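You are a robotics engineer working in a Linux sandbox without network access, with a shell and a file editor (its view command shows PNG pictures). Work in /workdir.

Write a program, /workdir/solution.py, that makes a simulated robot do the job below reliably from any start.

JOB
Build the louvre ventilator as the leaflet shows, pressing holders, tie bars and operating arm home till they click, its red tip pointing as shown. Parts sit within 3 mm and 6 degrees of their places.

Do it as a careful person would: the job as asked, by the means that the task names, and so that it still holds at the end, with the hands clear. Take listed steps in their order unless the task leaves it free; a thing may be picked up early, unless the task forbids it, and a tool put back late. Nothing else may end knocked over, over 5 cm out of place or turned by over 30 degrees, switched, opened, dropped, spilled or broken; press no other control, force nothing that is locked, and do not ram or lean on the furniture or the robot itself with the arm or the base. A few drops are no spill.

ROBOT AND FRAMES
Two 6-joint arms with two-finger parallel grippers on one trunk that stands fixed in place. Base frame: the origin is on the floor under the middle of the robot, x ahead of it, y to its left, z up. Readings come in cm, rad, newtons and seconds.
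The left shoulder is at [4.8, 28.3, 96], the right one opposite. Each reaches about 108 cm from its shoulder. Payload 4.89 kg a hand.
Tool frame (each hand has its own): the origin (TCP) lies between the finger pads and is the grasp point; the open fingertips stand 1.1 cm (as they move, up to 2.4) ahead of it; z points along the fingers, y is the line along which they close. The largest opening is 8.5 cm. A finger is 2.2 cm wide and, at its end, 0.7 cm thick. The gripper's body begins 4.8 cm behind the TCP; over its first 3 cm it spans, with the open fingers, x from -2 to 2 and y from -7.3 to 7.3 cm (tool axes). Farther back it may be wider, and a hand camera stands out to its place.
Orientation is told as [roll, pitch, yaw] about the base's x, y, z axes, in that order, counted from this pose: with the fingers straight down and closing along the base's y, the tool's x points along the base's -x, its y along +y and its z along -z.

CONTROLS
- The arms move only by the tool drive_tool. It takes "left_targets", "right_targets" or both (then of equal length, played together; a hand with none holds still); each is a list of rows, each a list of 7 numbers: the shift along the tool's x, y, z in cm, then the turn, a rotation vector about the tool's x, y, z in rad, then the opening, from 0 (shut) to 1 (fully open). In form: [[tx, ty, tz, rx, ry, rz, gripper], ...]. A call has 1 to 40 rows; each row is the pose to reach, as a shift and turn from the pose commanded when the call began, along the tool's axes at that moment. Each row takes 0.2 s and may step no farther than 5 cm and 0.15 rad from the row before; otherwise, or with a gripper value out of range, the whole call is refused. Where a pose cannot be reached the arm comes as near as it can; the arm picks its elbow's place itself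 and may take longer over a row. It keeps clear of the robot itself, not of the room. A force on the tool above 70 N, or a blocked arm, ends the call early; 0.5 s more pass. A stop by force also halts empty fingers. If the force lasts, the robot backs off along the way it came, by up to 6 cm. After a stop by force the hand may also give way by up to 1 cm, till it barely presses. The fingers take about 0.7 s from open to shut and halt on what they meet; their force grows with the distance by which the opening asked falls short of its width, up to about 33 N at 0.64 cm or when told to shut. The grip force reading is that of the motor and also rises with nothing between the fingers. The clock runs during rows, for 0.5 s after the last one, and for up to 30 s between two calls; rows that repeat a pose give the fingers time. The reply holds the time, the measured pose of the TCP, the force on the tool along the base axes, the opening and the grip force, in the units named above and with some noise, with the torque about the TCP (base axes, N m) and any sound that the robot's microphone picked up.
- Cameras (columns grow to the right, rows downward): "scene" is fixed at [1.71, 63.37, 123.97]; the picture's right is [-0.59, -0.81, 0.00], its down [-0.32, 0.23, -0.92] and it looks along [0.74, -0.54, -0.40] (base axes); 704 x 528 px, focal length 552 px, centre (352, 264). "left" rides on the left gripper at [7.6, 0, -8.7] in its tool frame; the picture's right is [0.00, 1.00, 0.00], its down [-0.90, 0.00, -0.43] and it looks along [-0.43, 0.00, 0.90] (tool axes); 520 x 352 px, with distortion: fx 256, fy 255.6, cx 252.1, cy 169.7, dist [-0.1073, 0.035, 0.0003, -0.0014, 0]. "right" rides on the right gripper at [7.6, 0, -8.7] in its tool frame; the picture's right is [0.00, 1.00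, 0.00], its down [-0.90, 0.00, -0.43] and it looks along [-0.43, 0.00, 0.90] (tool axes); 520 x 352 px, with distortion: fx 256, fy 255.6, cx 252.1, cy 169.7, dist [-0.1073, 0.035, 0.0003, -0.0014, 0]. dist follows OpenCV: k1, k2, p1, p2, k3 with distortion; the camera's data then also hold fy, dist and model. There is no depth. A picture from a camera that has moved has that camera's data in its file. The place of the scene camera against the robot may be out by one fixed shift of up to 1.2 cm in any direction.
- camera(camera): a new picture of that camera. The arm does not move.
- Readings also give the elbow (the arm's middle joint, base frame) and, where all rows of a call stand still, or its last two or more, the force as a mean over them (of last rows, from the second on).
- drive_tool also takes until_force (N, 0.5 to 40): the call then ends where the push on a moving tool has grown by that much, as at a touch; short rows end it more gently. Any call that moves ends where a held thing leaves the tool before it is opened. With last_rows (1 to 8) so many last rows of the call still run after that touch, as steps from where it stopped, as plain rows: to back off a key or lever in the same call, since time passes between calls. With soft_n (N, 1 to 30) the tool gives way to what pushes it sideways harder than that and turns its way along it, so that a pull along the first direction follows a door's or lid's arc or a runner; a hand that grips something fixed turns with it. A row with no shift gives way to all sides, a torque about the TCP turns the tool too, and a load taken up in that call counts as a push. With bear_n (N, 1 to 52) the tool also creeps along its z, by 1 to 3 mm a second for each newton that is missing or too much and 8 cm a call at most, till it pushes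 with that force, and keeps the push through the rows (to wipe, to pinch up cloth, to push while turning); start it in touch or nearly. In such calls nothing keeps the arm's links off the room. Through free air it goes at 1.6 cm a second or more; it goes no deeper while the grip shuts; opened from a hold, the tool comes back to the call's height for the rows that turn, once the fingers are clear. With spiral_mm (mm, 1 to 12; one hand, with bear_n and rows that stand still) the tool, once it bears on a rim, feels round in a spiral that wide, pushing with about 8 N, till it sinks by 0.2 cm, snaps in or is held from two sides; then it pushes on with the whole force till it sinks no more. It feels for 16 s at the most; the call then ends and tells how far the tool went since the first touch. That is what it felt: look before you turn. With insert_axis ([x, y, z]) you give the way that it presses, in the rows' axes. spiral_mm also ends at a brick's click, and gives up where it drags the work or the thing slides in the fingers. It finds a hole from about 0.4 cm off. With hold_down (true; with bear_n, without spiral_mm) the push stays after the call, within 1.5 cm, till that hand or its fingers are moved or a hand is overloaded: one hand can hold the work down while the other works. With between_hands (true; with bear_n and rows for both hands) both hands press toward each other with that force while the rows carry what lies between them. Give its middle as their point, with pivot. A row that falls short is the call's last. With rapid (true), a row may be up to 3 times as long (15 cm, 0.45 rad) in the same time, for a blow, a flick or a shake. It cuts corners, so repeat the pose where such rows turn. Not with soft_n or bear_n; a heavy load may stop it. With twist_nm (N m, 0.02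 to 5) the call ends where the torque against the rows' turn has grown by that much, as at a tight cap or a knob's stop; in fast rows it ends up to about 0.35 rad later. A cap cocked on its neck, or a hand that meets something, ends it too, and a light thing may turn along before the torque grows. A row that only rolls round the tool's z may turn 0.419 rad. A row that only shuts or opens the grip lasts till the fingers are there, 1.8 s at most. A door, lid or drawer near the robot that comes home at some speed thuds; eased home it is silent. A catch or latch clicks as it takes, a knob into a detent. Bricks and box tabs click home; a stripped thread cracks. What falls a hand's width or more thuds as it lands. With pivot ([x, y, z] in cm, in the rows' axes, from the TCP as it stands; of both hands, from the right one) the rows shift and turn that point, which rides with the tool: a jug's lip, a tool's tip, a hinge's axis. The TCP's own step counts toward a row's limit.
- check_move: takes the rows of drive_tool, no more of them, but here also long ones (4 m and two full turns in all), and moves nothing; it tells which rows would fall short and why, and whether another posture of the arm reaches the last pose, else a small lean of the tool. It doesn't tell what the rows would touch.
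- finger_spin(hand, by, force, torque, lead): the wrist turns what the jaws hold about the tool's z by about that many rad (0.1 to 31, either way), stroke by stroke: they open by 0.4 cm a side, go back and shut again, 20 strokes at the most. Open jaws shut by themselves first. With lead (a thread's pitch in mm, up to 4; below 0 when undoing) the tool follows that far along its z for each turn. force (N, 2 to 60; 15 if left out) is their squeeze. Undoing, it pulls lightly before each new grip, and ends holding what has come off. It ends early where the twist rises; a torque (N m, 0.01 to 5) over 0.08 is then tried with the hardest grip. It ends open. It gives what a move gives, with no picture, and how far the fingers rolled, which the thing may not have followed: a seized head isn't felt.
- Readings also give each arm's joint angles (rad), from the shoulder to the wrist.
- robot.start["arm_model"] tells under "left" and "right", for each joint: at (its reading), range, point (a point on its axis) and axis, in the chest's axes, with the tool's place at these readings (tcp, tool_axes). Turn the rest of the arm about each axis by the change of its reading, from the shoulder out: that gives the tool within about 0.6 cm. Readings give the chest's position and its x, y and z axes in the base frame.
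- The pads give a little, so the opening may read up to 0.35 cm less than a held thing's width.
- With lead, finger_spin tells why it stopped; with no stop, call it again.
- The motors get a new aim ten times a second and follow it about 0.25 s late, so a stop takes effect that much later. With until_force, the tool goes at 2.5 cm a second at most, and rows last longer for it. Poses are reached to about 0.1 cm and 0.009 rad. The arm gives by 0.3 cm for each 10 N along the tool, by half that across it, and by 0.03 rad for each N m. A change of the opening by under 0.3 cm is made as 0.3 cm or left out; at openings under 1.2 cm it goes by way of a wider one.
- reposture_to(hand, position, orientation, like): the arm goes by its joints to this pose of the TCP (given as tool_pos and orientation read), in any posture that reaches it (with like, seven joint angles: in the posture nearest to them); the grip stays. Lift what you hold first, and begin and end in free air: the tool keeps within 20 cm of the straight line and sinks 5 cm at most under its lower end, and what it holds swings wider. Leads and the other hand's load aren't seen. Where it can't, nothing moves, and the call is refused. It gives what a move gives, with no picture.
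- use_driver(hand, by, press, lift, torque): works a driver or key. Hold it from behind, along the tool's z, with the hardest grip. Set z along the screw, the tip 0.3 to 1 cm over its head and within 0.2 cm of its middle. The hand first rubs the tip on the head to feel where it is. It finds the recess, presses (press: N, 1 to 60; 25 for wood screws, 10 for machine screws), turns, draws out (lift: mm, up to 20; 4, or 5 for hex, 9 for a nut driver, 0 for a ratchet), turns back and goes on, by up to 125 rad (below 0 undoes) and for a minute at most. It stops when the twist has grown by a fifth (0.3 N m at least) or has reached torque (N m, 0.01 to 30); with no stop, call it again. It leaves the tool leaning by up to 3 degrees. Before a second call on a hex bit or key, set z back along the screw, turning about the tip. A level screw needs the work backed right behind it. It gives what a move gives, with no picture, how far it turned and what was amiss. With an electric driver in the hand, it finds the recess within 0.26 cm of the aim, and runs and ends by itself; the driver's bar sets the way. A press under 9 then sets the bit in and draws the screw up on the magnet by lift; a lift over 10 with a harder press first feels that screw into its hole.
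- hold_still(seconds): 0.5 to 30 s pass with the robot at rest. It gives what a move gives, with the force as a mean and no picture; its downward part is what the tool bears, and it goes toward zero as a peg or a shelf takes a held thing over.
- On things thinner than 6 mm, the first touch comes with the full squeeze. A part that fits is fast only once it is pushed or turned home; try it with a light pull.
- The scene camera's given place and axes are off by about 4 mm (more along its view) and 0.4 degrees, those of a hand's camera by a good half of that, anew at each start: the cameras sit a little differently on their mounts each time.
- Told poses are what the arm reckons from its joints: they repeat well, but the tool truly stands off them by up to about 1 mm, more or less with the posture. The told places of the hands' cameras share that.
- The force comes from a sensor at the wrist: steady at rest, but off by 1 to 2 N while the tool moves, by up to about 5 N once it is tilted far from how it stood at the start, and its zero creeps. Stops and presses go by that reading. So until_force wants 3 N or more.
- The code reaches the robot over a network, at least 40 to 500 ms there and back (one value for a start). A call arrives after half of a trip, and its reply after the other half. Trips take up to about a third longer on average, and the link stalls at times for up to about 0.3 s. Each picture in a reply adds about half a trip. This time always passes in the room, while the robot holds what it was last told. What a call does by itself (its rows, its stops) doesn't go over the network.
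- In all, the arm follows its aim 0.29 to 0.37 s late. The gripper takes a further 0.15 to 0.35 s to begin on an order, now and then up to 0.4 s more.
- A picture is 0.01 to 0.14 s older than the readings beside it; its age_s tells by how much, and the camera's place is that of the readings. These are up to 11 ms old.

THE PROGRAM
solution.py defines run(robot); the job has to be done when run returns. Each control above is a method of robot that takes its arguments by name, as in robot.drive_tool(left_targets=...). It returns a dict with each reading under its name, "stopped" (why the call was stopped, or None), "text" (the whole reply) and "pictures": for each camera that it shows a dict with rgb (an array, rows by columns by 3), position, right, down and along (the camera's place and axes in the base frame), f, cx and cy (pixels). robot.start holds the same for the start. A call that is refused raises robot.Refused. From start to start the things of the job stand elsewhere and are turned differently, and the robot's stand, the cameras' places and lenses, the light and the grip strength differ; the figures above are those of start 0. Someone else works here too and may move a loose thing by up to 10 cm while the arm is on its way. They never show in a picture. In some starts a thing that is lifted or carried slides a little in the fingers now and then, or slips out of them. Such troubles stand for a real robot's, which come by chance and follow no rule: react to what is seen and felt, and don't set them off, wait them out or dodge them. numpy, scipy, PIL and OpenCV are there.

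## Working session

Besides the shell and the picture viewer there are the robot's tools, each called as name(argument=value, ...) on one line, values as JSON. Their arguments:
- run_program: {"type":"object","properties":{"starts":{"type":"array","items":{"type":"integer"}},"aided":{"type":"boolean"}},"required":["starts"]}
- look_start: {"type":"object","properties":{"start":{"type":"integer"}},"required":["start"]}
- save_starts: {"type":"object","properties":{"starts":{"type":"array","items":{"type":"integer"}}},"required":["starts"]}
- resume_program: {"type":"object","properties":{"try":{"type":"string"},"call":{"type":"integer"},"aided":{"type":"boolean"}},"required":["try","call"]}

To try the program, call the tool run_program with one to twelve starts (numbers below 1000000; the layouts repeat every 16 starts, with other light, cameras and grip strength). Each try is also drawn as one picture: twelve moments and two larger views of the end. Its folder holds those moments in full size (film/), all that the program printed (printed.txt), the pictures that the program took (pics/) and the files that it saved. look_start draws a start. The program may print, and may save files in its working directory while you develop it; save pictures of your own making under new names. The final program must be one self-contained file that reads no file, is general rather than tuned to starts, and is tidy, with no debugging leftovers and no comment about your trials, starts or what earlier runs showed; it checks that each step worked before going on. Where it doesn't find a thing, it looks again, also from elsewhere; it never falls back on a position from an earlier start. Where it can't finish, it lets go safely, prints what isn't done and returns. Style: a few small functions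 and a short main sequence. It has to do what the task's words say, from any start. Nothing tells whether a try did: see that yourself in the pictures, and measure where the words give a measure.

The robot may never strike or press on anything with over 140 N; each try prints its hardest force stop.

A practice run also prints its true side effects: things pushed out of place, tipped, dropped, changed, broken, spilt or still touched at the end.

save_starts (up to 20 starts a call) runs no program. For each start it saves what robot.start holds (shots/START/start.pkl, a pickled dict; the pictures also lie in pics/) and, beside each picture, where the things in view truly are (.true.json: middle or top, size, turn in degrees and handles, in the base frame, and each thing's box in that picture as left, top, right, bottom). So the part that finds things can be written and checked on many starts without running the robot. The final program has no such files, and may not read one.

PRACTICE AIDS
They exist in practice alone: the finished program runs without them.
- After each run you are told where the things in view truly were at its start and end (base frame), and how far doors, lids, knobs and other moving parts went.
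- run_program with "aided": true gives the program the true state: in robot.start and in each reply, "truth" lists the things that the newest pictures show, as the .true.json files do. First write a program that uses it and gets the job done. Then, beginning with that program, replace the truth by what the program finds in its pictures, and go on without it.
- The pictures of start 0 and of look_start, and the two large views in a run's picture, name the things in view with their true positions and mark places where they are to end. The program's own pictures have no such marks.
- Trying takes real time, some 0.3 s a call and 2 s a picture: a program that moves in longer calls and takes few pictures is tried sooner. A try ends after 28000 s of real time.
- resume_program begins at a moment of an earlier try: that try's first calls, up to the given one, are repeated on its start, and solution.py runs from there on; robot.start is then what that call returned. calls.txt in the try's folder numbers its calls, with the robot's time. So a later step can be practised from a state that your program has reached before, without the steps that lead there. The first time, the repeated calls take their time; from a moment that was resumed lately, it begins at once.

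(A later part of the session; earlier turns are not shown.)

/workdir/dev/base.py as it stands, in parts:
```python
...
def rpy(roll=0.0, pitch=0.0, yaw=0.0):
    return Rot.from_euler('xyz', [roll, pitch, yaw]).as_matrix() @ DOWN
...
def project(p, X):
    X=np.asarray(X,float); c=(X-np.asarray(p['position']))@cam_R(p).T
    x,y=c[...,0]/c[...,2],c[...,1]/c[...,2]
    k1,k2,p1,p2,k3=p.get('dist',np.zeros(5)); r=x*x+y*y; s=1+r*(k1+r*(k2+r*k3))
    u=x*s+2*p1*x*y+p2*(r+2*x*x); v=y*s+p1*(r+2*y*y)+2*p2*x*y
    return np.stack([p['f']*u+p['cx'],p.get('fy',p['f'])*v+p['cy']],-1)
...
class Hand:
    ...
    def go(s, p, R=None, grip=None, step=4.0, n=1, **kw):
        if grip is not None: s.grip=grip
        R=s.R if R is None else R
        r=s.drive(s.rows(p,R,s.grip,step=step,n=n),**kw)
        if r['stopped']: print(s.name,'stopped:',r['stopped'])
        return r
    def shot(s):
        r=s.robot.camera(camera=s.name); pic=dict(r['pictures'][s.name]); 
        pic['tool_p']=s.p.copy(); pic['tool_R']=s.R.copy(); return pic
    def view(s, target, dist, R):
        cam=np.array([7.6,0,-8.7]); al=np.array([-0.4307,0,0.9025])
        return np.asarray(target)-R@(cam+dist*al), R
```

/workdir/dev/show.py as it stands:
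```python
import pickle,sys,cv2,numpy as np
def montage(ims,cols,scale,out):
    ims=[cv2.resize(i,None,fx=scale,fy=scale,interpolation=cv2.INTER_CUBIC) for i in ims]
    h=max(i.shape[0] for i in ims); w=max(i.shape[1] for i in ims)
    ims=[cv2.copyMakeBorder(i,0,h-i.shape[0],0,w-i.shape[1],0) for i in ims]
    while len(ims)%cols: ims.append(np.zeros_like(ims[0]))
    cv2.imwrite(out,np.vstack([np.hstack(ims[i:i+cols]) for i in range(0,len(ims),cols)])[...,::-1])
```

View /workdir/view/a.png

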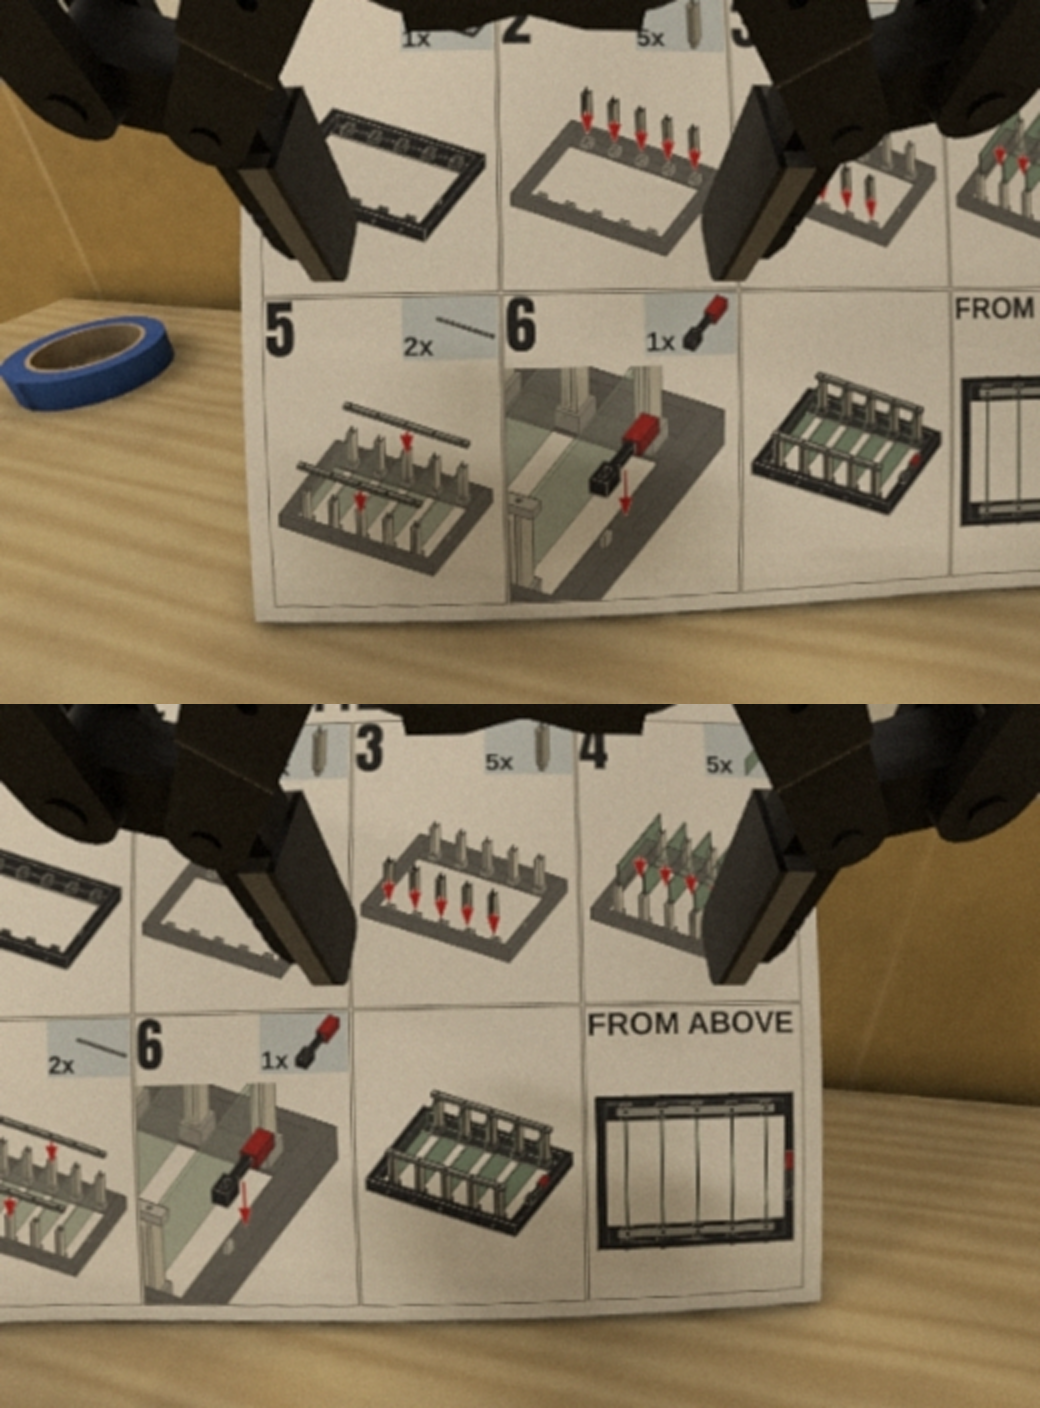

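View /workdir/view/b.png

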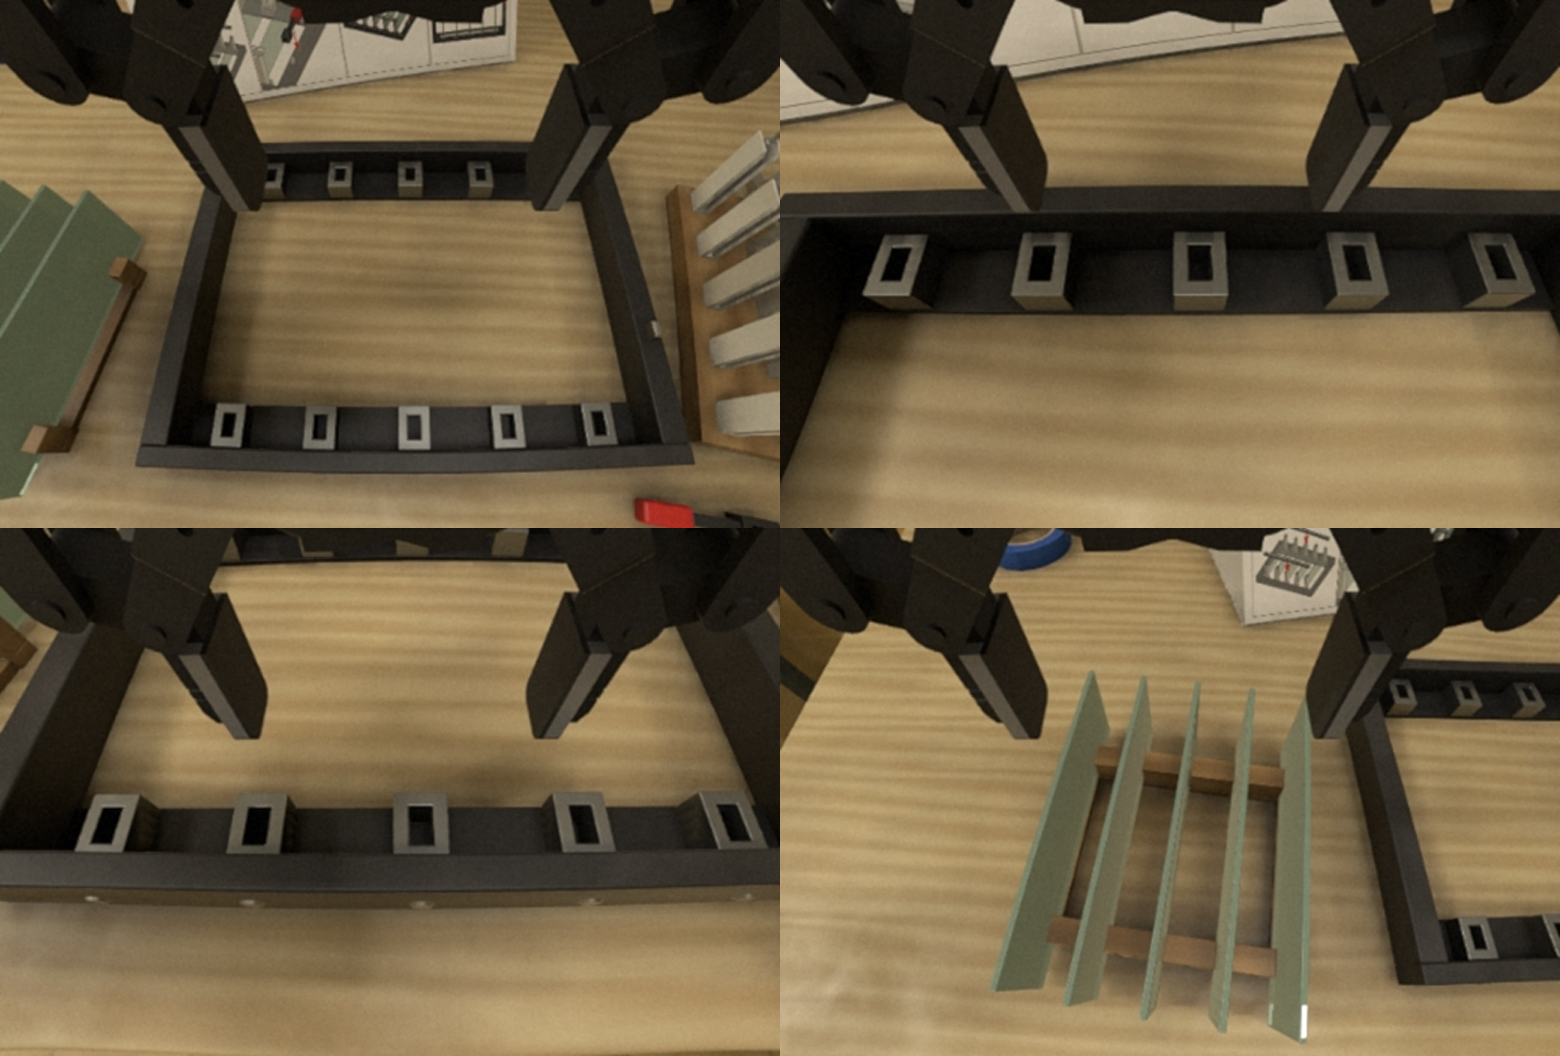

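View /workdir/view/c.png

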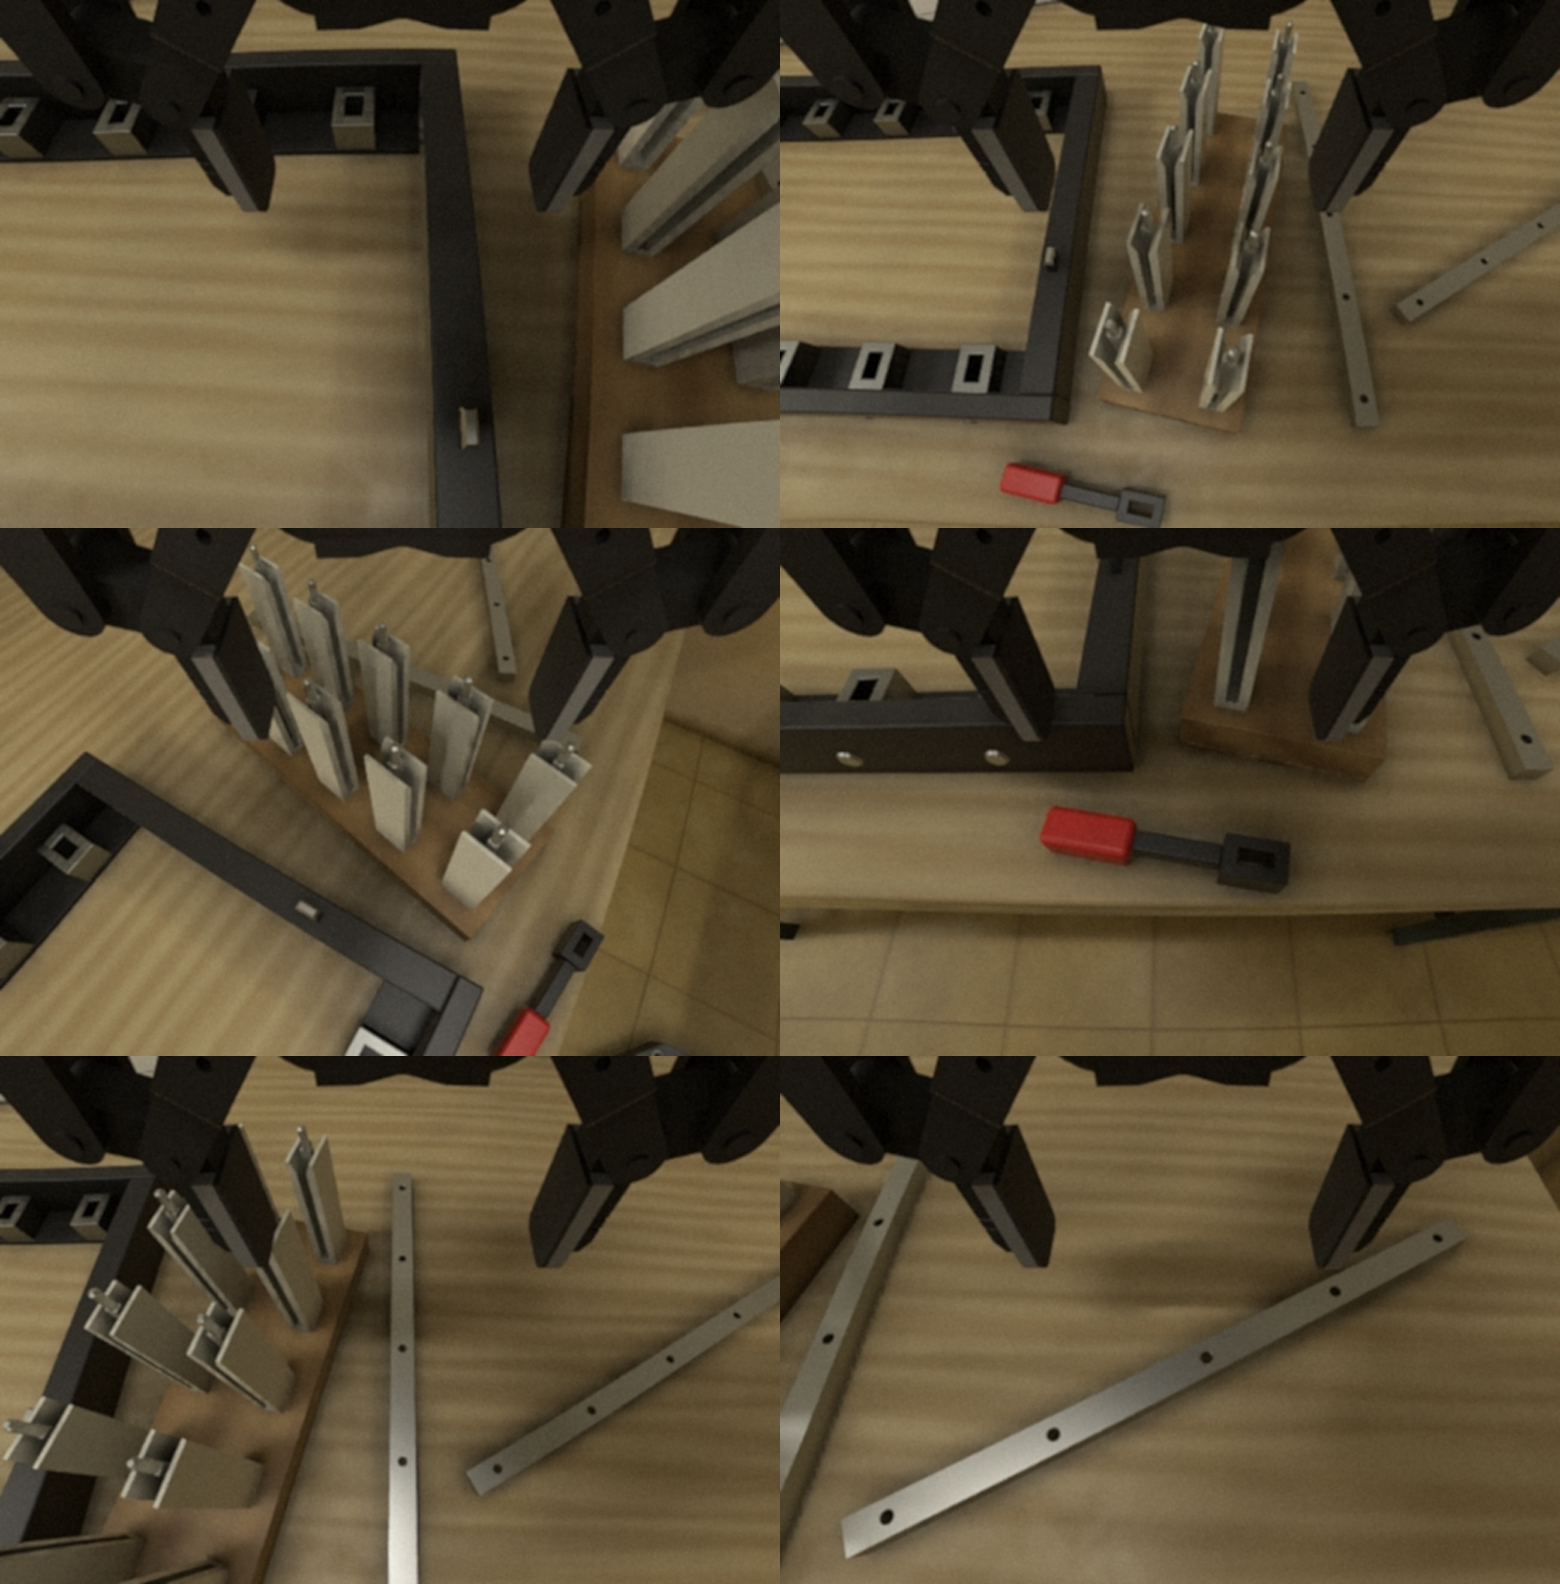

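```bash
cd /workdir; cat > solution.py <<'EOF'
import sys; sys.path.insert(0,'/workdir/dev')
from base import *
def run(robot):
    L,R=Hand(robot,'left'),Hand(robot,'right')
    pics={}
    def look(h,name,target,dist,yaw=0,pitch=0,roll=0):
        p,Rm=h.view(target,dist,Rot.from_euler('z',yaw).as_matrix()@rpy(roll,pitch,0))
        h.go([h.p[0],h.p[1],max(h.p[2],p[2],91)]); h.go([p[0],p[1],max(p[2],91)],Rm); h.go(p,Rm)
        print(name,p.round(1),h.p,h.r[h.name+'_orientation'])
        pics[name]=h.shot()
    L.go([50,45,105],rpy())
    for i,(t,d,y,p) in enumerate([([78,11,76],32,0,0),([76,11,76],28,0,0.3),([76,11,76],30,1.2,0),([76,11,76],30,-1.2,0),
        ([88,11,76],17,0,0),([66,11,76],17,0,0),([88,4,76],17,0.6,0),([88,18,76],17,-0.6,0),([66,4,76],17,0.6,0),([66,18,76],17,-0.6,0),
        ([76,0,76],20,-1.57,0),([76,22,76],20,1.57,0),([70,11,76],24,0,-0.5)]):
        look(R,f'f{i}',t,d,y,p)
    look(R,'tab0',[74,-6,78],14,-1.57,0)
    look(R,'h0',[65.5,-15,85],14,-0.227,0)
    look(R,'h1',[65.5,-15,85],14,-0.227,0.3)
    look(R,'h2',[65.5,-15,85],14,-0.227-1.57,0)
    look(R,'h3',[75,-18,85],20,-0.227,0)
    look(R,'h4',[75,-18,85],20,-0.227+1.57,0)
    look(R,'a0',[60,-11,75],24,0,0)
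    look(R,'a1',[60,-11,75],17,1.57,0)
    look(R,'b0',[78,-43,75],20,0.5,0)
    look(R,'b1',[78,-43,75],20,-0.8,0)
    R.go([R.p[0],R.p[1],95]); R.go([55,-30,103],rpy())
    pickle.dump(pics,open('explore1.pkl','wb'))
EOF
```

```text
(no output)
```

run_program(starts=[0], aided=true)

```text
start 0: the program ran to its end; ended at 120 s after 95 calls; force stops 0; side effects: none; picture: runs/003_start0/film.png
truly, at the start (base frame, cm): frosted slat middle [73.7, 53.0, 78.6], turned -98.0 degrees; frosted slat middle [73.1, 49.1, 78.6], turned -98.0 degrees; frosted slat middle [72.5, 45.1, 78.6], turned -98.0 degrees; frosted slat middle [71.9, 41.2, 78.6], turned -98.0 degrees; frosted slat middle [71.3, 37.2, 78.6], turned -98.0 degrees; blade holder middle [65.7, -13.3, 80.0], turned -103.0 degrees; blade holder middle [64.6, -17.8, 80.0], turned -103.0 degrees; blade holder middle [70.5, -14.5, 80.0], turned -103.0 degrees; blade holder middle [69.5, -18.9, 80.0], turned -103.0 degrees; blade holder middle [75.4, -15.6, 80.0], turned -103.0 degrees; blade holder middle [74.3, -20.1, 80.0], turned -103.0 degrees; blade holder middle [80.3, -16.7, 80.0], turned -103.0 degrees; blade holder middle [79.2, -21.2, 80.0], turned -103.0 degrees; blade holder middle [85.1, -17.9, 80.0], turned -103.0 degrees; blade holder middle [84.1, -22.4, 80.0], turned -103.0 degrees; tie bar middle [77.5, -27.0, 74.5], turned 0.0 degrees
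truly, at the end (base frame, cm): frosted slat middle [73.7, 53.0, 78.6], turned -98.0 degrees; frosted slat middle [73.1, 49.1, 78.6], turned -98.0 degrees; frosted slat middle [72.5, 45.1, 78.6], turned -98.0 degrees; frosted slat middle [71.9, 41.2, 78.6], turned -98.0 degrees; frosted slat middle [71.3, 37.2, 78.6], turned -98.0 degrees; blade holder middle [65.7, -13.3, 80.0], turned -103.0 degrees; blade holder middle [64.6, -17.8, 80.0], turned -103.0 degrees; blade holder middle [70.5, -14.5, 80.0], turned -103.0 degrees; blade holder middle [69.5, -18.9, 80.0], turned -103.0 degrees; blade holder middle [75.4, -15.6, 80.0], turned -103.0 degrees; blade holder middle [74.3, -20.1, 80.0], turned -103.0 degrees; blade holder middle [80.3, -16.7, 80.0], turned -103.0 degrees; blade holder middle [79.2, -21.2, 80.0], turned -103.0 degrees; blade holder middle [85.1, -17.9, 80.0], turned -103.0 degrees; blade holder middle [84.1, -22.4, 80.0], turned -103.0 degrees; tie bar middle [77.5, -27.0, 74.5], turned 0.0 degrees
f0 [71.8 11.  96.2] [71.82 11.07 96.14] [0.0, 0.0, 0.0]
f1 [76.6 11.  93.1] [74.08 10.93 94.52] [0.003, 0.15, 0.0]
f2 [74.1  6.  94.4] [74.08  6.13 94.37] [0.001, 0.002, 1.197]
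f3 [74.1 16.  94.4] [74.16 15.96 94.42] [0.0, 0.002, -1.198]
f4 [88.3 11.  82.6] [75.46 15.25 93.5 ] [0.01, 0.0, -1.063]
f5 [66.3 11.  82.6] [66.34 11.02 82.69] [0.0, -0.005, -0.004]
f6 [88.2  4.2 82.6] [83.89  5.25 88.98] [0.001, -0.009, 0.491]
f7 [88.2 17.8 82.6] [83.74  5.66 89.92] [0.0, -0.019, 0.436]
f8 [66.2  4.2 82.6] [66.22  4.21 82.65] [-0.002, 0.004, 0.602]
f9 [66.2 17.8 82.6] [66.28 17.89 82.64] [0.002, 0.002, -0.597]
f10 [76.   1.  85.4] [75.99  0.95 85.35] [0.002, 0.0, -1.569]
f11 [76.  21.  85.4] [75.7  16.42 90.01] [-0.002, -0.012, 0.887]
f12 [61.4 11.  86.1] [61.38 11.05 86.01] [-0.002, -0.499, 0.004]
tab0 [74.  -7.6 81.9] [74.05 -7.5  81.91] [0.005, 0.005, -1.567]
h0 [ 67.  -15.4  88.9] [ 66.99 -15.35  88.93] [0.002, 0.007, -0.234]
h1 [ 68.1 -15.6  88.3] [ 68.13 -15.66  88.19] [0.0, 0.3, -0.227]
h2 [ 65.1 -16.5  88.9] [ 65.22 -16.44  88.94] [-0.005, 0.0, -1.794]
h3 [ 74.  -17.8  94.4] [ 73.97 -17.69  94.34] [-0.002, -0.005, -0.225]
h4 [ 74.8 -19.   94.4] [ 74.78 -19.03  94.36] [0.002, 0.0, 1.34]
a0 [ 57.3 -11.   88. ] [ 57.27 -11.03  87.96] [0.002, 0.005, -0.003]
a1 [ 60.  -10.7  81.6] [ 59.99 -10.66  81.64] [0.002, 0.002, 1.571]
b0 [ 77.1 -43.5  84.4] [ 77.1  -43.54  84.38] [-0.007, 0.002, 0.501]
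b1 [ 77.3 -42.3  84.4] [ 77.27 -42.25  84.36] [-0.002, 0.0, -0.803]
```

```bash
cd /workdir; cat >> dev/show.py <<'EOF'
from base import *
def ortho(p,c,half,z,ppc=40,yaw=0,grid=1.0,gain=1.0):
    """top view: up=+x (rotated by yaw), left=+y"""
    hx,hy=half
    a,b=np.meshgrid(np.arange(hx,-hx,-1/ppc),np.arange(hy,-hy,-1/ppc),indexing='ij')
    X=np.stack([c[0]+a*np.cos(yaw)-b*np.sin(yaw),c[1]+a*np.sin(yaw)+b*np.cos(yaw),np.full_like(a,z)],-1)
    uv=project(p,X).astype(np.float32)
    im=cv2.remap(p['rgb'],uv[...,0],uv[...,1],cv2.INTER_CUBIC)
    im=np.clip(im*float(gain),0,255).astype(np.uint8)
    if grid:
        for x in np.arange(-np.floor(hx),hx+.01,grid):
            for y in np.arange(-np.floor(hy),hy+.01,grid):
                cv2.circle(im,(int(round((hy-y)*ppc)),int(round((hx-x)*ppc))),1 if (x or y) else 3,(0,255,0),-1)
    return im
EOF
python3 -c "
import sys; sys.path.insert(0,'dev')
from show import *
P=pickle.load(open('runs/003_start0/explore1.pkl','rb'))
print(P['f0'].keys())
montage([ortho(P[k],(76,11),(15,20),76.6,19,gain=1.3) for k in ['f0','f2','f3','f12']],2,1,'view/a.png')
"
```

```text
dict_keys(['position', 'right', 'down', 'along', 'f', 'cx', 'cy', 'fy', 'dist', 'model', 'age_s', 'rgb', 'tool_p', 'tool_R'])
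```

View /workdir/view/a.png

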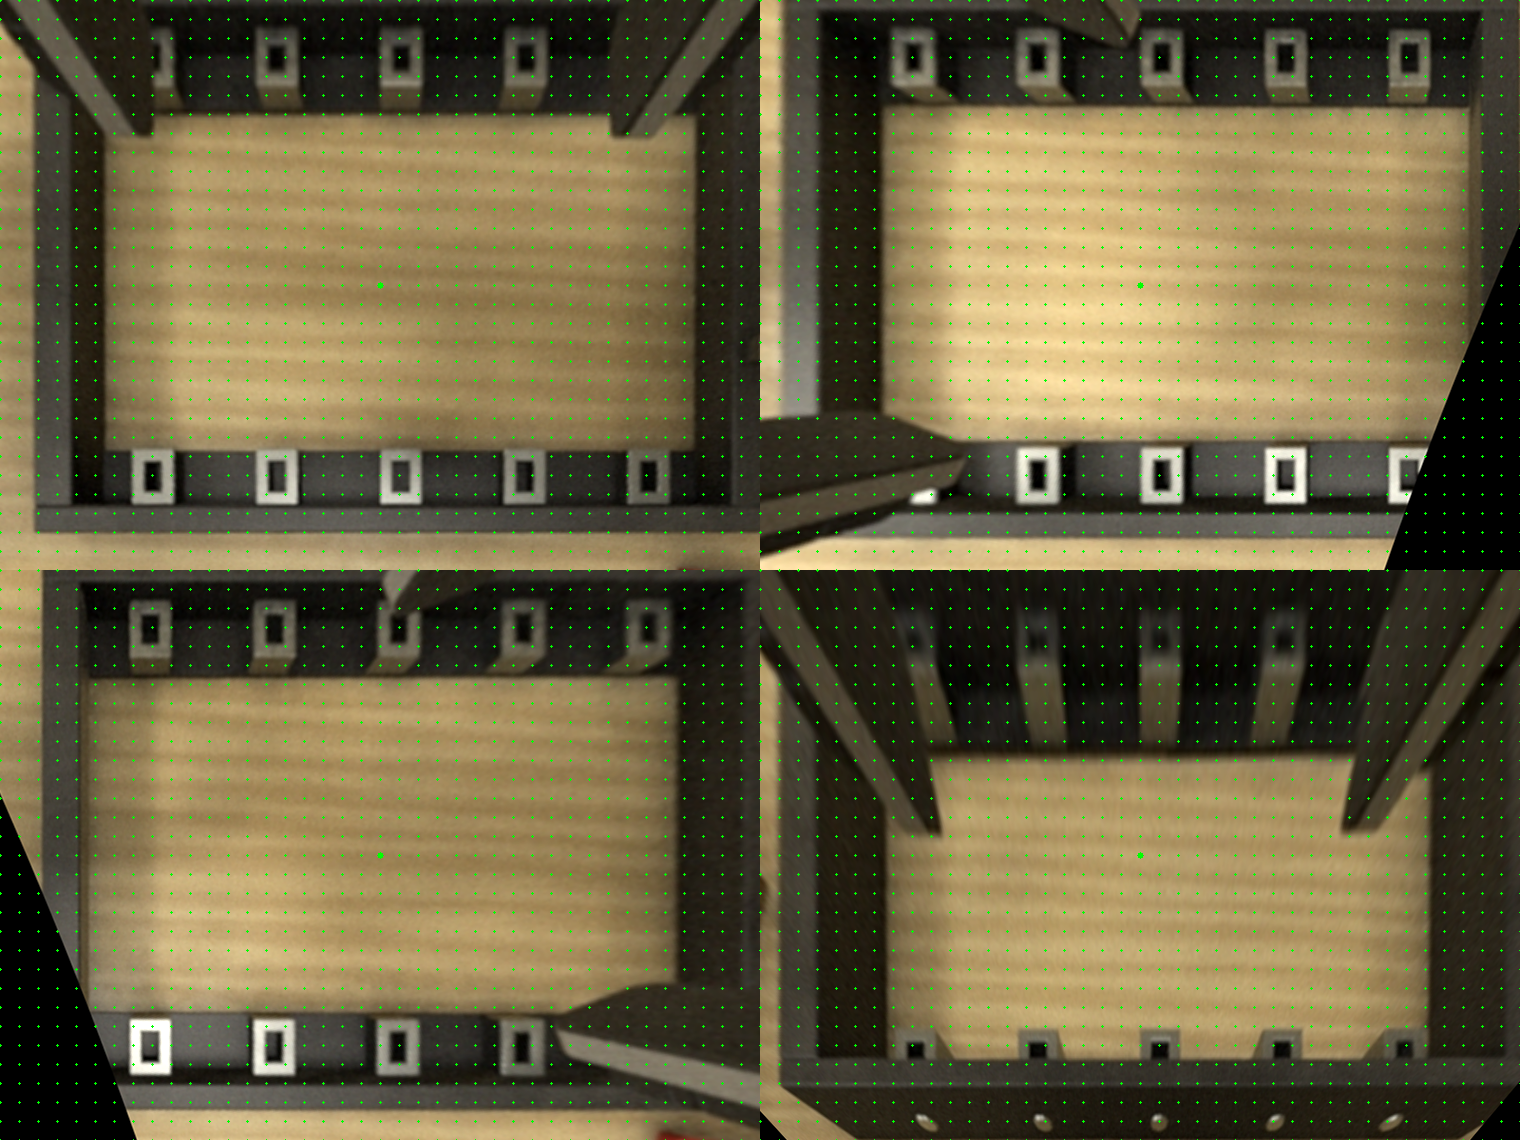

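```bash
cd /workdir; cat > dev/geo.py <<'EOF'
"""development tool: fit dimensions of box models to several pictures"""
from base import *
from scipy.optimize import least_squares
from scipy.ndimage import map_coordinates, gaussian_filter
def corrected(p,c):
    q=dict(p); T=p['tool_R']
    q['position']=np.asarray(p['position'])+T@c[:3]
    D=Rot.from_rotvec(T@c[3:]).as_matrix()
    for k in ('right','down','along'): q[k]=D@(np.asarray(p[k])/np.linalg.norm(p[k]))
    return q
def box_edges(boxes,counts=None,step=0.25):
    P=[];T=[];cn=[];I=[]
    for bi,b in enumerate(boxes):
        b=np.asarray(b,float).reshape(3,2)
        for ax in range(3):
            o=[a for a in range(3) if a!=ax]
            n=counts[len(cn)] if counts else max(2,int((b[ax,1]-b[ax,0])/step)); cn.append(n)
            L=b[ax,1]-b[ax,0]; m=min(0.15,L*0.3)
            s=np.linspace(b[ax,0]+m,b[ax,1]-m,n)
            for i in (0,1):
                for j in (0,1):
                    X=np.zeros((n,3));X[:,ax]=s;X[:,o[0]]=b[o[0],i];X[:,o[1]]=b[o[1],j]
                    P.append(X);T.append(np.tile(np.eye(3)[ax],(n,1)))
    return np.vstack(P),np.vstack(T),cn
def inside(X,boxes):
    B=np.asarray(boxes,float).reshape(-1,3,2)
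    return ((X[:,None]>B[None,:,:,0])&(X[:,None]<B[None,:,:,1])).all(2).any(1)
def real_edge(P,T,boxes,floor=True):
    a=np.roll(T,1,1);b=np.roll(T,2,1);e=0.02
    q=np.array([inside(P+e*(i*a+j*b),boxes)|(floor&((P+e*(i*a+j*b))[:,2]<0)) for i,j in((1,1),(1,-1),(-1,-1),(-1,1))]).sum(0)
    return (q==1)|(q==3)
def seen(P,eye,boxes):
    B=np.asarray(boxes,float).reshape(-1,3,2); d=eye-P; d/=np.linalg.norm(d,axis=1,keepdims=True); d[np.abs(d)<1e-9]=1e-9
    t0=(B[None,:,:,0]+0.005-P[:,None])/d[:,None];t1=(B[None,:,:,1]-0.005-P[:,None])/d[:,None]
    lo=np.minimum(t0,t1).max(2);hi=np.maximum(t0,t1).min(2)
    return ~((hi>np.maximum(lo,0.0))).any(1)
def finger_mask(uv):
    u,v=uv[:,0],uv[:,1]; a=np.abs(u-252)
    return (v>315)|((a>78)&(a<135)&(v>200))|((a>100)&(a<175)&(v>215+(a-135)*0.9))|((a>70)&(v>262))
def rz(a): return Rot.from_euler('z',a).as_matrix()
def measure(p,X,T,reach,lin=False):
    g=p.setdefault('gray',np.log(p['rgb'].astype(float).mean(2)+12) if lin=='log' else p['rgb'].astype(float).mean(2))
    uv=project(p,X);t=project(p,X+0.05*T)-uv;L=np.linalg.norm(t,axis=1);t/=L[:,None]+1e-9;n=t[:,::-1]*[1,-1]
    s=np.arange(-reach-1,reach+1.01,0.25)
    prof=0
    for k in(-1,0,1):
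        q=uv[:,None]+s[None,:,None]*n[:,None]+k*t[:,None]*0.8
        prof=prof+map_coordinates(g,[q[...,1],q[...,0]],order=3,mode='nearest')/3
    d=np.abs(prof[:,4:]-prof[:,:-4]);s=s[2:-2]
    pk=np.zeros_like(d,bool);pk[:,1:-1]=(d[:,1:-1]>=d[:,:-2])&(d[:,1:-1]>d[:,2:])
    sc=np.where(pk,d*np.exp(-0.5*(s/reach)**2),0);i=sc.argmax(1).clip(1,len(s)-2);r=np.arange(len(i))
    a,b,c=d[r,i-1],d[r,i],d[r,i+1];off=s[i]+0.25*0.5*(a-c)/np.minimum(a-2*b+c,-1e-9)
    ok=(sc.max(1)>2.5)&(uv[:,0]>4)&(uv[:,0]<g.shape[1]-5)&(uv[:,1]>4)&(uv[:,1]<g.shape[0]-5)&(L>0.15)
    if g.shape[0]<400: ok&=~finger_mask(uv)
    return uv+np.where(ok,off,0)[:,None]*n,n,ok,np.minimum(b/12,1)
def fit(pics,model,par,free,cal,fitcal=True,reaches=(3,2,1.5,1.5),step=0.25,floor=True):
    """model(par)->list of (boxes,R,origin)"""
    par=dict(par);cal=np.array(cal,float)
    for reach in reaches:
        obs=[];parts=model(par);E=[box_edges(b,step=step) for b,_,_ in parts]
        keep=[real_edge(e[0],e[1],b,floor) for e,(b,_,_) in zip(E,parts)]
        def world(par):
            return np.vstack([box_edges(b,e[2])[0][k]@R.T+o for (b,R,o),e,k in zip(model(par),E,keep)])
        X=world(par);T=np.vstack([e[1][k]@R.T for (b,R,o),e,k in zip(parts,E,keep)])
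        for p in pics:
            q=corrected(p,cal);v=(X-q['position'])@q['along']>3
            v&=np.linalg.norm(np.cross(X-q['position'],q['along']),axis=1)<1.4*((X-q['position'])@q['along'])
            for b,R,o in parts: v&=seen((X-o)@R,(q['position']-o)@R,b)
            idx=np.nonzero(v)[0];uv,n,ok,w=measure(q,X[idx],T[idx],reach);obs.append((idx[ok],uv[ok],n[ok],w[ok]))
        def res(x):
            pp={**par,**dict(zip(free,x))};c=x[len(free):] if fitcal else cal;X=world(pp)
            return np.concatenate([((project(corrected(p,c),X[i])-uv)*n).sum(1)*w for p,(i,uv,n,w) in zip(pics,obs)])
        r=least_squares(res,np.r_[[par[k] for k in free],cal if fitcal else []],loss='cauchy',f_scale=0.15*reach,max_nfev=12,x_scale='jac')
        par.update(zip(free,r.x));cal=r.x[len(free):] if fitcal else cal
    print('n',len(r.fun),'med',np.median(np.abs(r.fun)).round(3),{k:round(float(par[k]),3) for k in free},'cal',cal.round(4).tolist())
    return par,cal,[(project(corrected(p,cal),world(par)[i]),uv) for p,(i,uv,n,w) in zip(pics,obs)]
def overlay(p,o,scale=3,crop=None,gain=1.5):
    im=cv2.resize(np.clip(p['rgb']*float(gain),0,255).astype(np.uint8),None,fx=scale,fy=scale,interpolation=cv2.INTER_CUBIC)
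    for a in o[0]: cv2.circle(im,tuple(np.round((a+.5)*scale-.5).astype(int).tolist()),1,(0,255,0),-1)
    if crop: im=im[crop[1]*scale:crop[3]*scale,crop[0]*scale:crop[2]*scale]
    return im[::-1,::-1].copy()
def frame_model(q):
    B=[]
    for s in(1,-1):
        B.append([*sorted([s*q['ui'],s*q['uo']]),-q['vo'],q['vo'],0,q['H']])
        B.append([-q['ui'],q['ui'],*sorted([s*q['vi'],s*q['vo']]),0,q['H']])
        B.append([*sorted([s*q['ul'],s*q['ui']]),-q['vi'],q['vi'],0,q['hl']])
        for k in range(-2,3):
            u,v=s*q['row'],k*q['pitch']
            for t in(1,-1):
                B.append([u-q['su'],u+q['su'],*sorted([v+t*q['hv'],v+t*q['sv']]),q['hl'],q['hs']])
                B.append([*sorted([u+t*q['hu'],u+t*q['su']]),v-q['hv'],v+q['hv'],q['hl'],q['hs']])
    B.append([q['tu']-q['tl'],q['tu']+q['tl'],q['tv']-q['tw'],q['tv']+q['tw'],q['H'],q['th']])
    return [(B,rz(q['yaw']),np.array([q['x'],q['y'],74.0]))]
EOF
cat > dev/fit_frame.py <<'EOF'
from geo import *; from show import *
P=pickle.load(open('../runs/003_start0/explore1.pkl','rb'))
names=[f'f{i}' for i in range(13)]+['tab0']
pics=[P[k] for k in names]
par=dict(x=76.95,y=9.9,yaw=0,ui=12.6,uo=13.9,vi=16.7,vo=18.5,H=4,ul=9.5,hl=0.6,row=11,pitch=6.5,su=1.45,sv=1.1,hu=0.85,hv=0.45,hs=2.6,tu=-3.8,tv=-17.6,tl=.6,tw=.25,th=4.8)
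par,cal,o=fit(pics,frame_model,par,['x','y','yaw','ui','uo','vi','vo','H','ul','hs'],np.zeros(6),reaches=(5,4,3),step=0.4)
par,cal,o=fit(pics,frame_model,par,[k for k in par if k!='pitch'],cal,reaches=(3,2,1.5),step=0.4)
pickle.dump((par,cal),open('frame0.pkl','wb'))
montage([overlay(pics[i],o[i],2) for i in (6,13)],1,1,'../view/a.png')
EOF
cd dev; time python3 fit_frame.py
```

```text
n 12915 med 0.418 {'x': 76.98, 'y': 9.953, 'yaw': -0.0, 'ui': 12.9, 'uo': 14.233, 'vi': 17.021, 'vo': 18.926, 'H': 3.476, 'ul': 9.69, 'hs': 2.567} cal [0.1765, -0.0308, -0.1941, -0.0019, 0.0023, -0.0008]
n 11713 med 0.258 {'x': 76.991, 'y': 9.96, 'yaw': -0.0, 'ui': 12.924, 'uo': 14.239, 'vi': 17.001, 'vo': 18.943, 'H': 3.404, 'ul': 9.665, 'hl': 0.051, 'row': 11.212, 'su': 1.513, 'sv': 1.08, 'hu': 0.821, 'hv': 0.497, 'hs': 2.193, 'tu': -3.768, 'tv': -17.513, 'tl': 0.556, 'tw': 0.336, 'th': 4.904} cal [0.1915, -0.0185, -0.1428, -0.0017, 0.0022, -0.0009]
real	0m13.288s
user	0m19.263s
sys	0m0.212s
```

View /workdir/view/a.png

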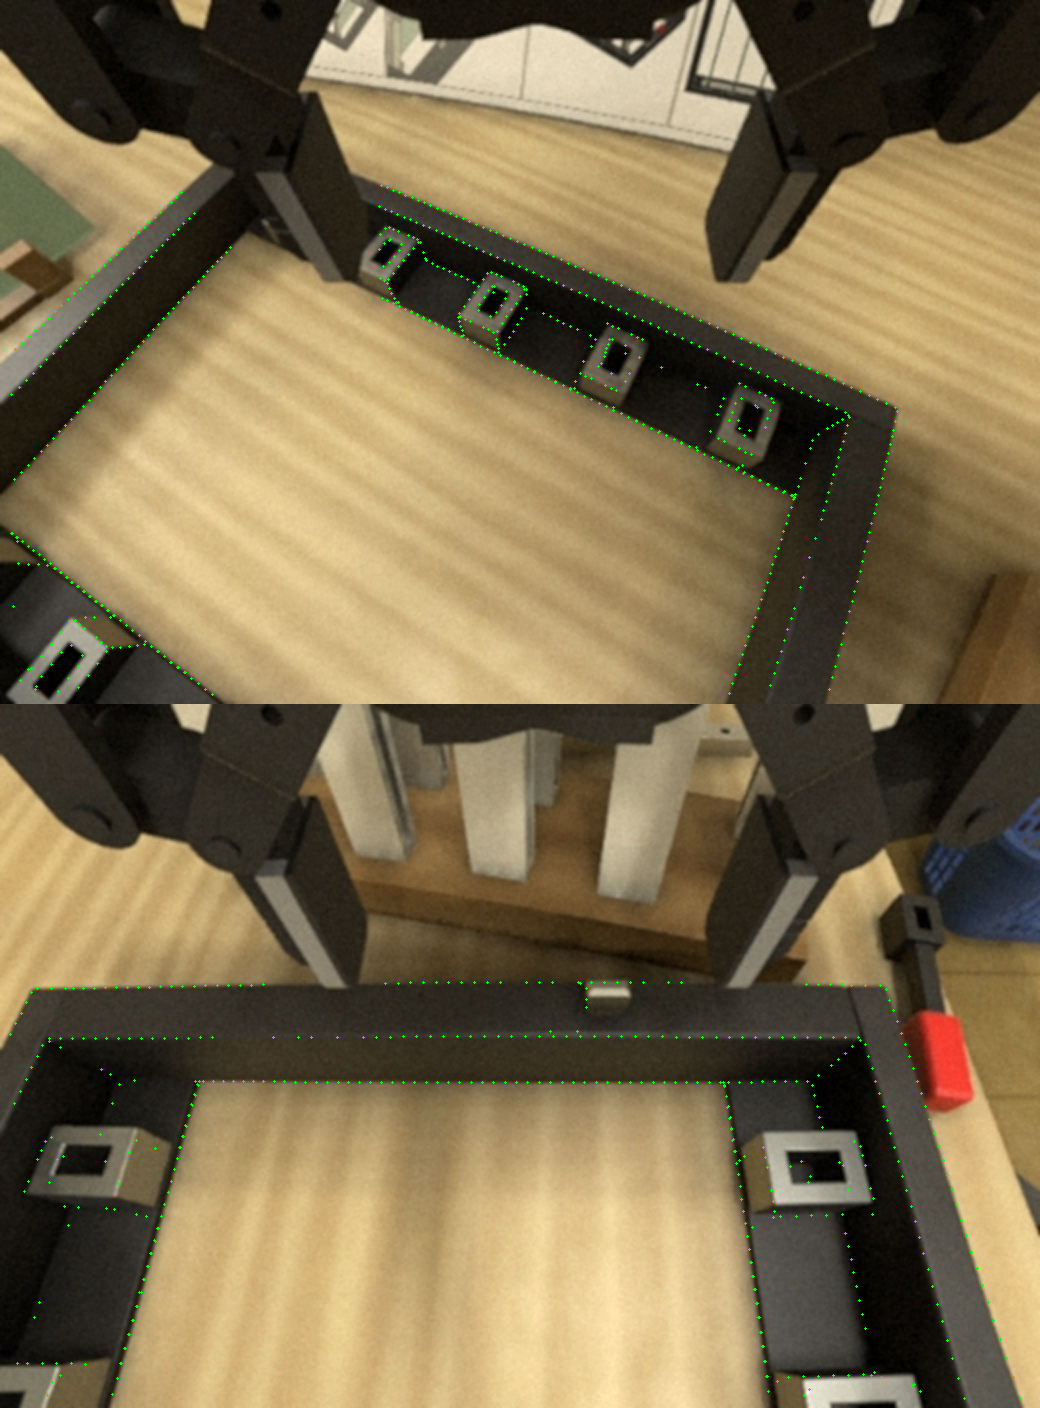

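```bash
cd /workdir/dev; cat > fit_frame2.py <<'EOF'
from geo import *; from show import *
P=pickle.load(open('../runs/003_start0/explore1.pkl','rb'))
names=[f'f{i}' for i in range(13)]+['tab0']
pics=[P[k] for k in names]
par,cal=pickle.load(open('frame0.pkl','rb'))
# triangulate hole centres
import scipy.ndimage as ni
obs={}
for p in pics:
    q=corrected(p,cal)
    for s in (1,-1):
        for k in range(-2,3):
            c=(76.99+s*11,9.96+k*6.5)
            uv=project(q,[[*c,76.7]])
            if not(15<uv[0,0]<505 and 15<uv[0,1]<330) or finger_mask(uv)[0] or (np.r_[c,76.7]-q['position'])@q['along']<8: continue
            if np.linalg.norm(np.cross(np.r_[c,76.7]-q['position'],q['along']))>1.3*(np.r_[c,76.7]-q['position'])@q['along']: continue
            im=ortho(q,c,(2,1.6),76.7,20,grid=0).astype(np.float32).mean(2)
            t=np.zeros((68,52),np.float32); t[5:63,4:48]=1; t[18:50,17:35]=0; t=cv2.GaussianBlur(t,(0,0),1.5)
            m=cv2.matchTemplate(im,t,cv2.TM_CCOEFF_NORMED); _,sc,_,(j,i)=cv2.minMaxLoc(m)
            if sc<0.75 or i in(0,m.shape[0]-1) or j in (0,m.shape[1]-1): continue
            di=.5*(m[i-1,j]-m[i+1,j])/(m[i-1,j]-2*m[i,j]+m[i+1,j]);dj=.5*(m[i,j-1]-m[i,j+1])/(m[i,j-1]-2*m[i,j]+m[i,j+1])
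            X=np.array([c[0]+2-(i+di+33.5)/20,c[1]+1.6-(j+dj+25.5)/20,76.7])
            obs.setdefault((s,k),[]).append((p,project(q,X)))
keys=sorted(obs)
def res(x):
    return np.concatenate([project(corrected(p,x[:6]),x[6+3*i:9+3*i])-uv for i,k in enumerate(keys) for p,uv in obs[k]]+[x[:3]*0.5])
r=least_squares(res,np.r_[cal,np.ravel([[77+s*11,10+k*6.5,76.7] for s,k in keys])],loss='soft_l1',f_scale=.3)
print(r.x[:6].round(4),np.median(abs(r.fun)),r.fun.std())
for i,k in enumerate(keys): print(k,len(obs[k]),(r.x[6+3*i:9+3*i]-[k[0]*11,k[1]*6.5,0]).round(3))
par.update(row=11,hs=2.8,hl=0.3,su=1.45,hu=.8,hv=.45,tv=-17.9,tw=.2,th=4.4,ul=9.5)
par,cal,o=fit(pics,frame_model,par,['x','y','yaw','hs','row'],cal,fitcal=False,reaches=(4,3,),step=0.4)
par,cal,o=fit(pics,frame_model,par,[k for k in par if k!='pitch'],cal,reaches=(3,2,1.5,1.5),step=0.4)
pickle.dump((par,cal),open('frame1.pkl','wb'))
montage([overlay(pics[i],o[i],2,(0,90,520,260)) for i in (6,8,13)],1,1,'../view/a.png')
EOF
time python3 fit_frame2.py
```

```text
[ 0.166   0.0627  0.048   0.0017  0.0031 -0.0023] 0.01288343365931155 0.05400417530843122
(-1, -2) 1 [77.913 10.063 77.907]
(-1, -1) 1 [76.764  9.761 75.895]
(-1, 0) 1 [83.961  9.066 88.524]
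(-1, 1) 1 [77.281  9.459 78.324]
(-1, 2) 1 [77.683  7.831 80.187]
(1, -2) 5 [77.26   9.607 75.867]
(1, -1) 4 [77.24   9.789 75.843]
(1, 0) 2 [77.245  9.985 75.792]
(1, 1) 1 [77.399 10.429 75.397]
(1, 2) 1 [76.596  9.522 76.748]
n 13633 med 0.435 {'x': 76.97, 'y': 9.959, 'yaw': 0.0, 'hs': 2.458, 'row': 11.046} cal [0.1915, -0.0185, -0.1428, -0.0017, 0.0022, -0.0009]
n 11730 med 0.249 {'x': 76.994, 'y': 9.96, 'yaw': -0.0, 'ui': 12.928, 'uo': 14.248, 'vi': 17.01, 'vo': 18.954, 'H': 3.405, 'ul': 9.674, 'hl': 0.038, 'row': 11.249, 'su': 1.508, 'sv': 1.08, 'hu': 0.82, 'hv': 0.499, 'hs': 2.129, 'tu': -3.82, 'tv': -17.924, 'tl': 0.579, 'tw': 0.172, 'th': 4.591} cal [0.1821, -0.0179, -0.1643, -0.0017, 0.0027, -0.0009]
real	0m12.751s
user	0m17.948s
sys	0m0.208s
```

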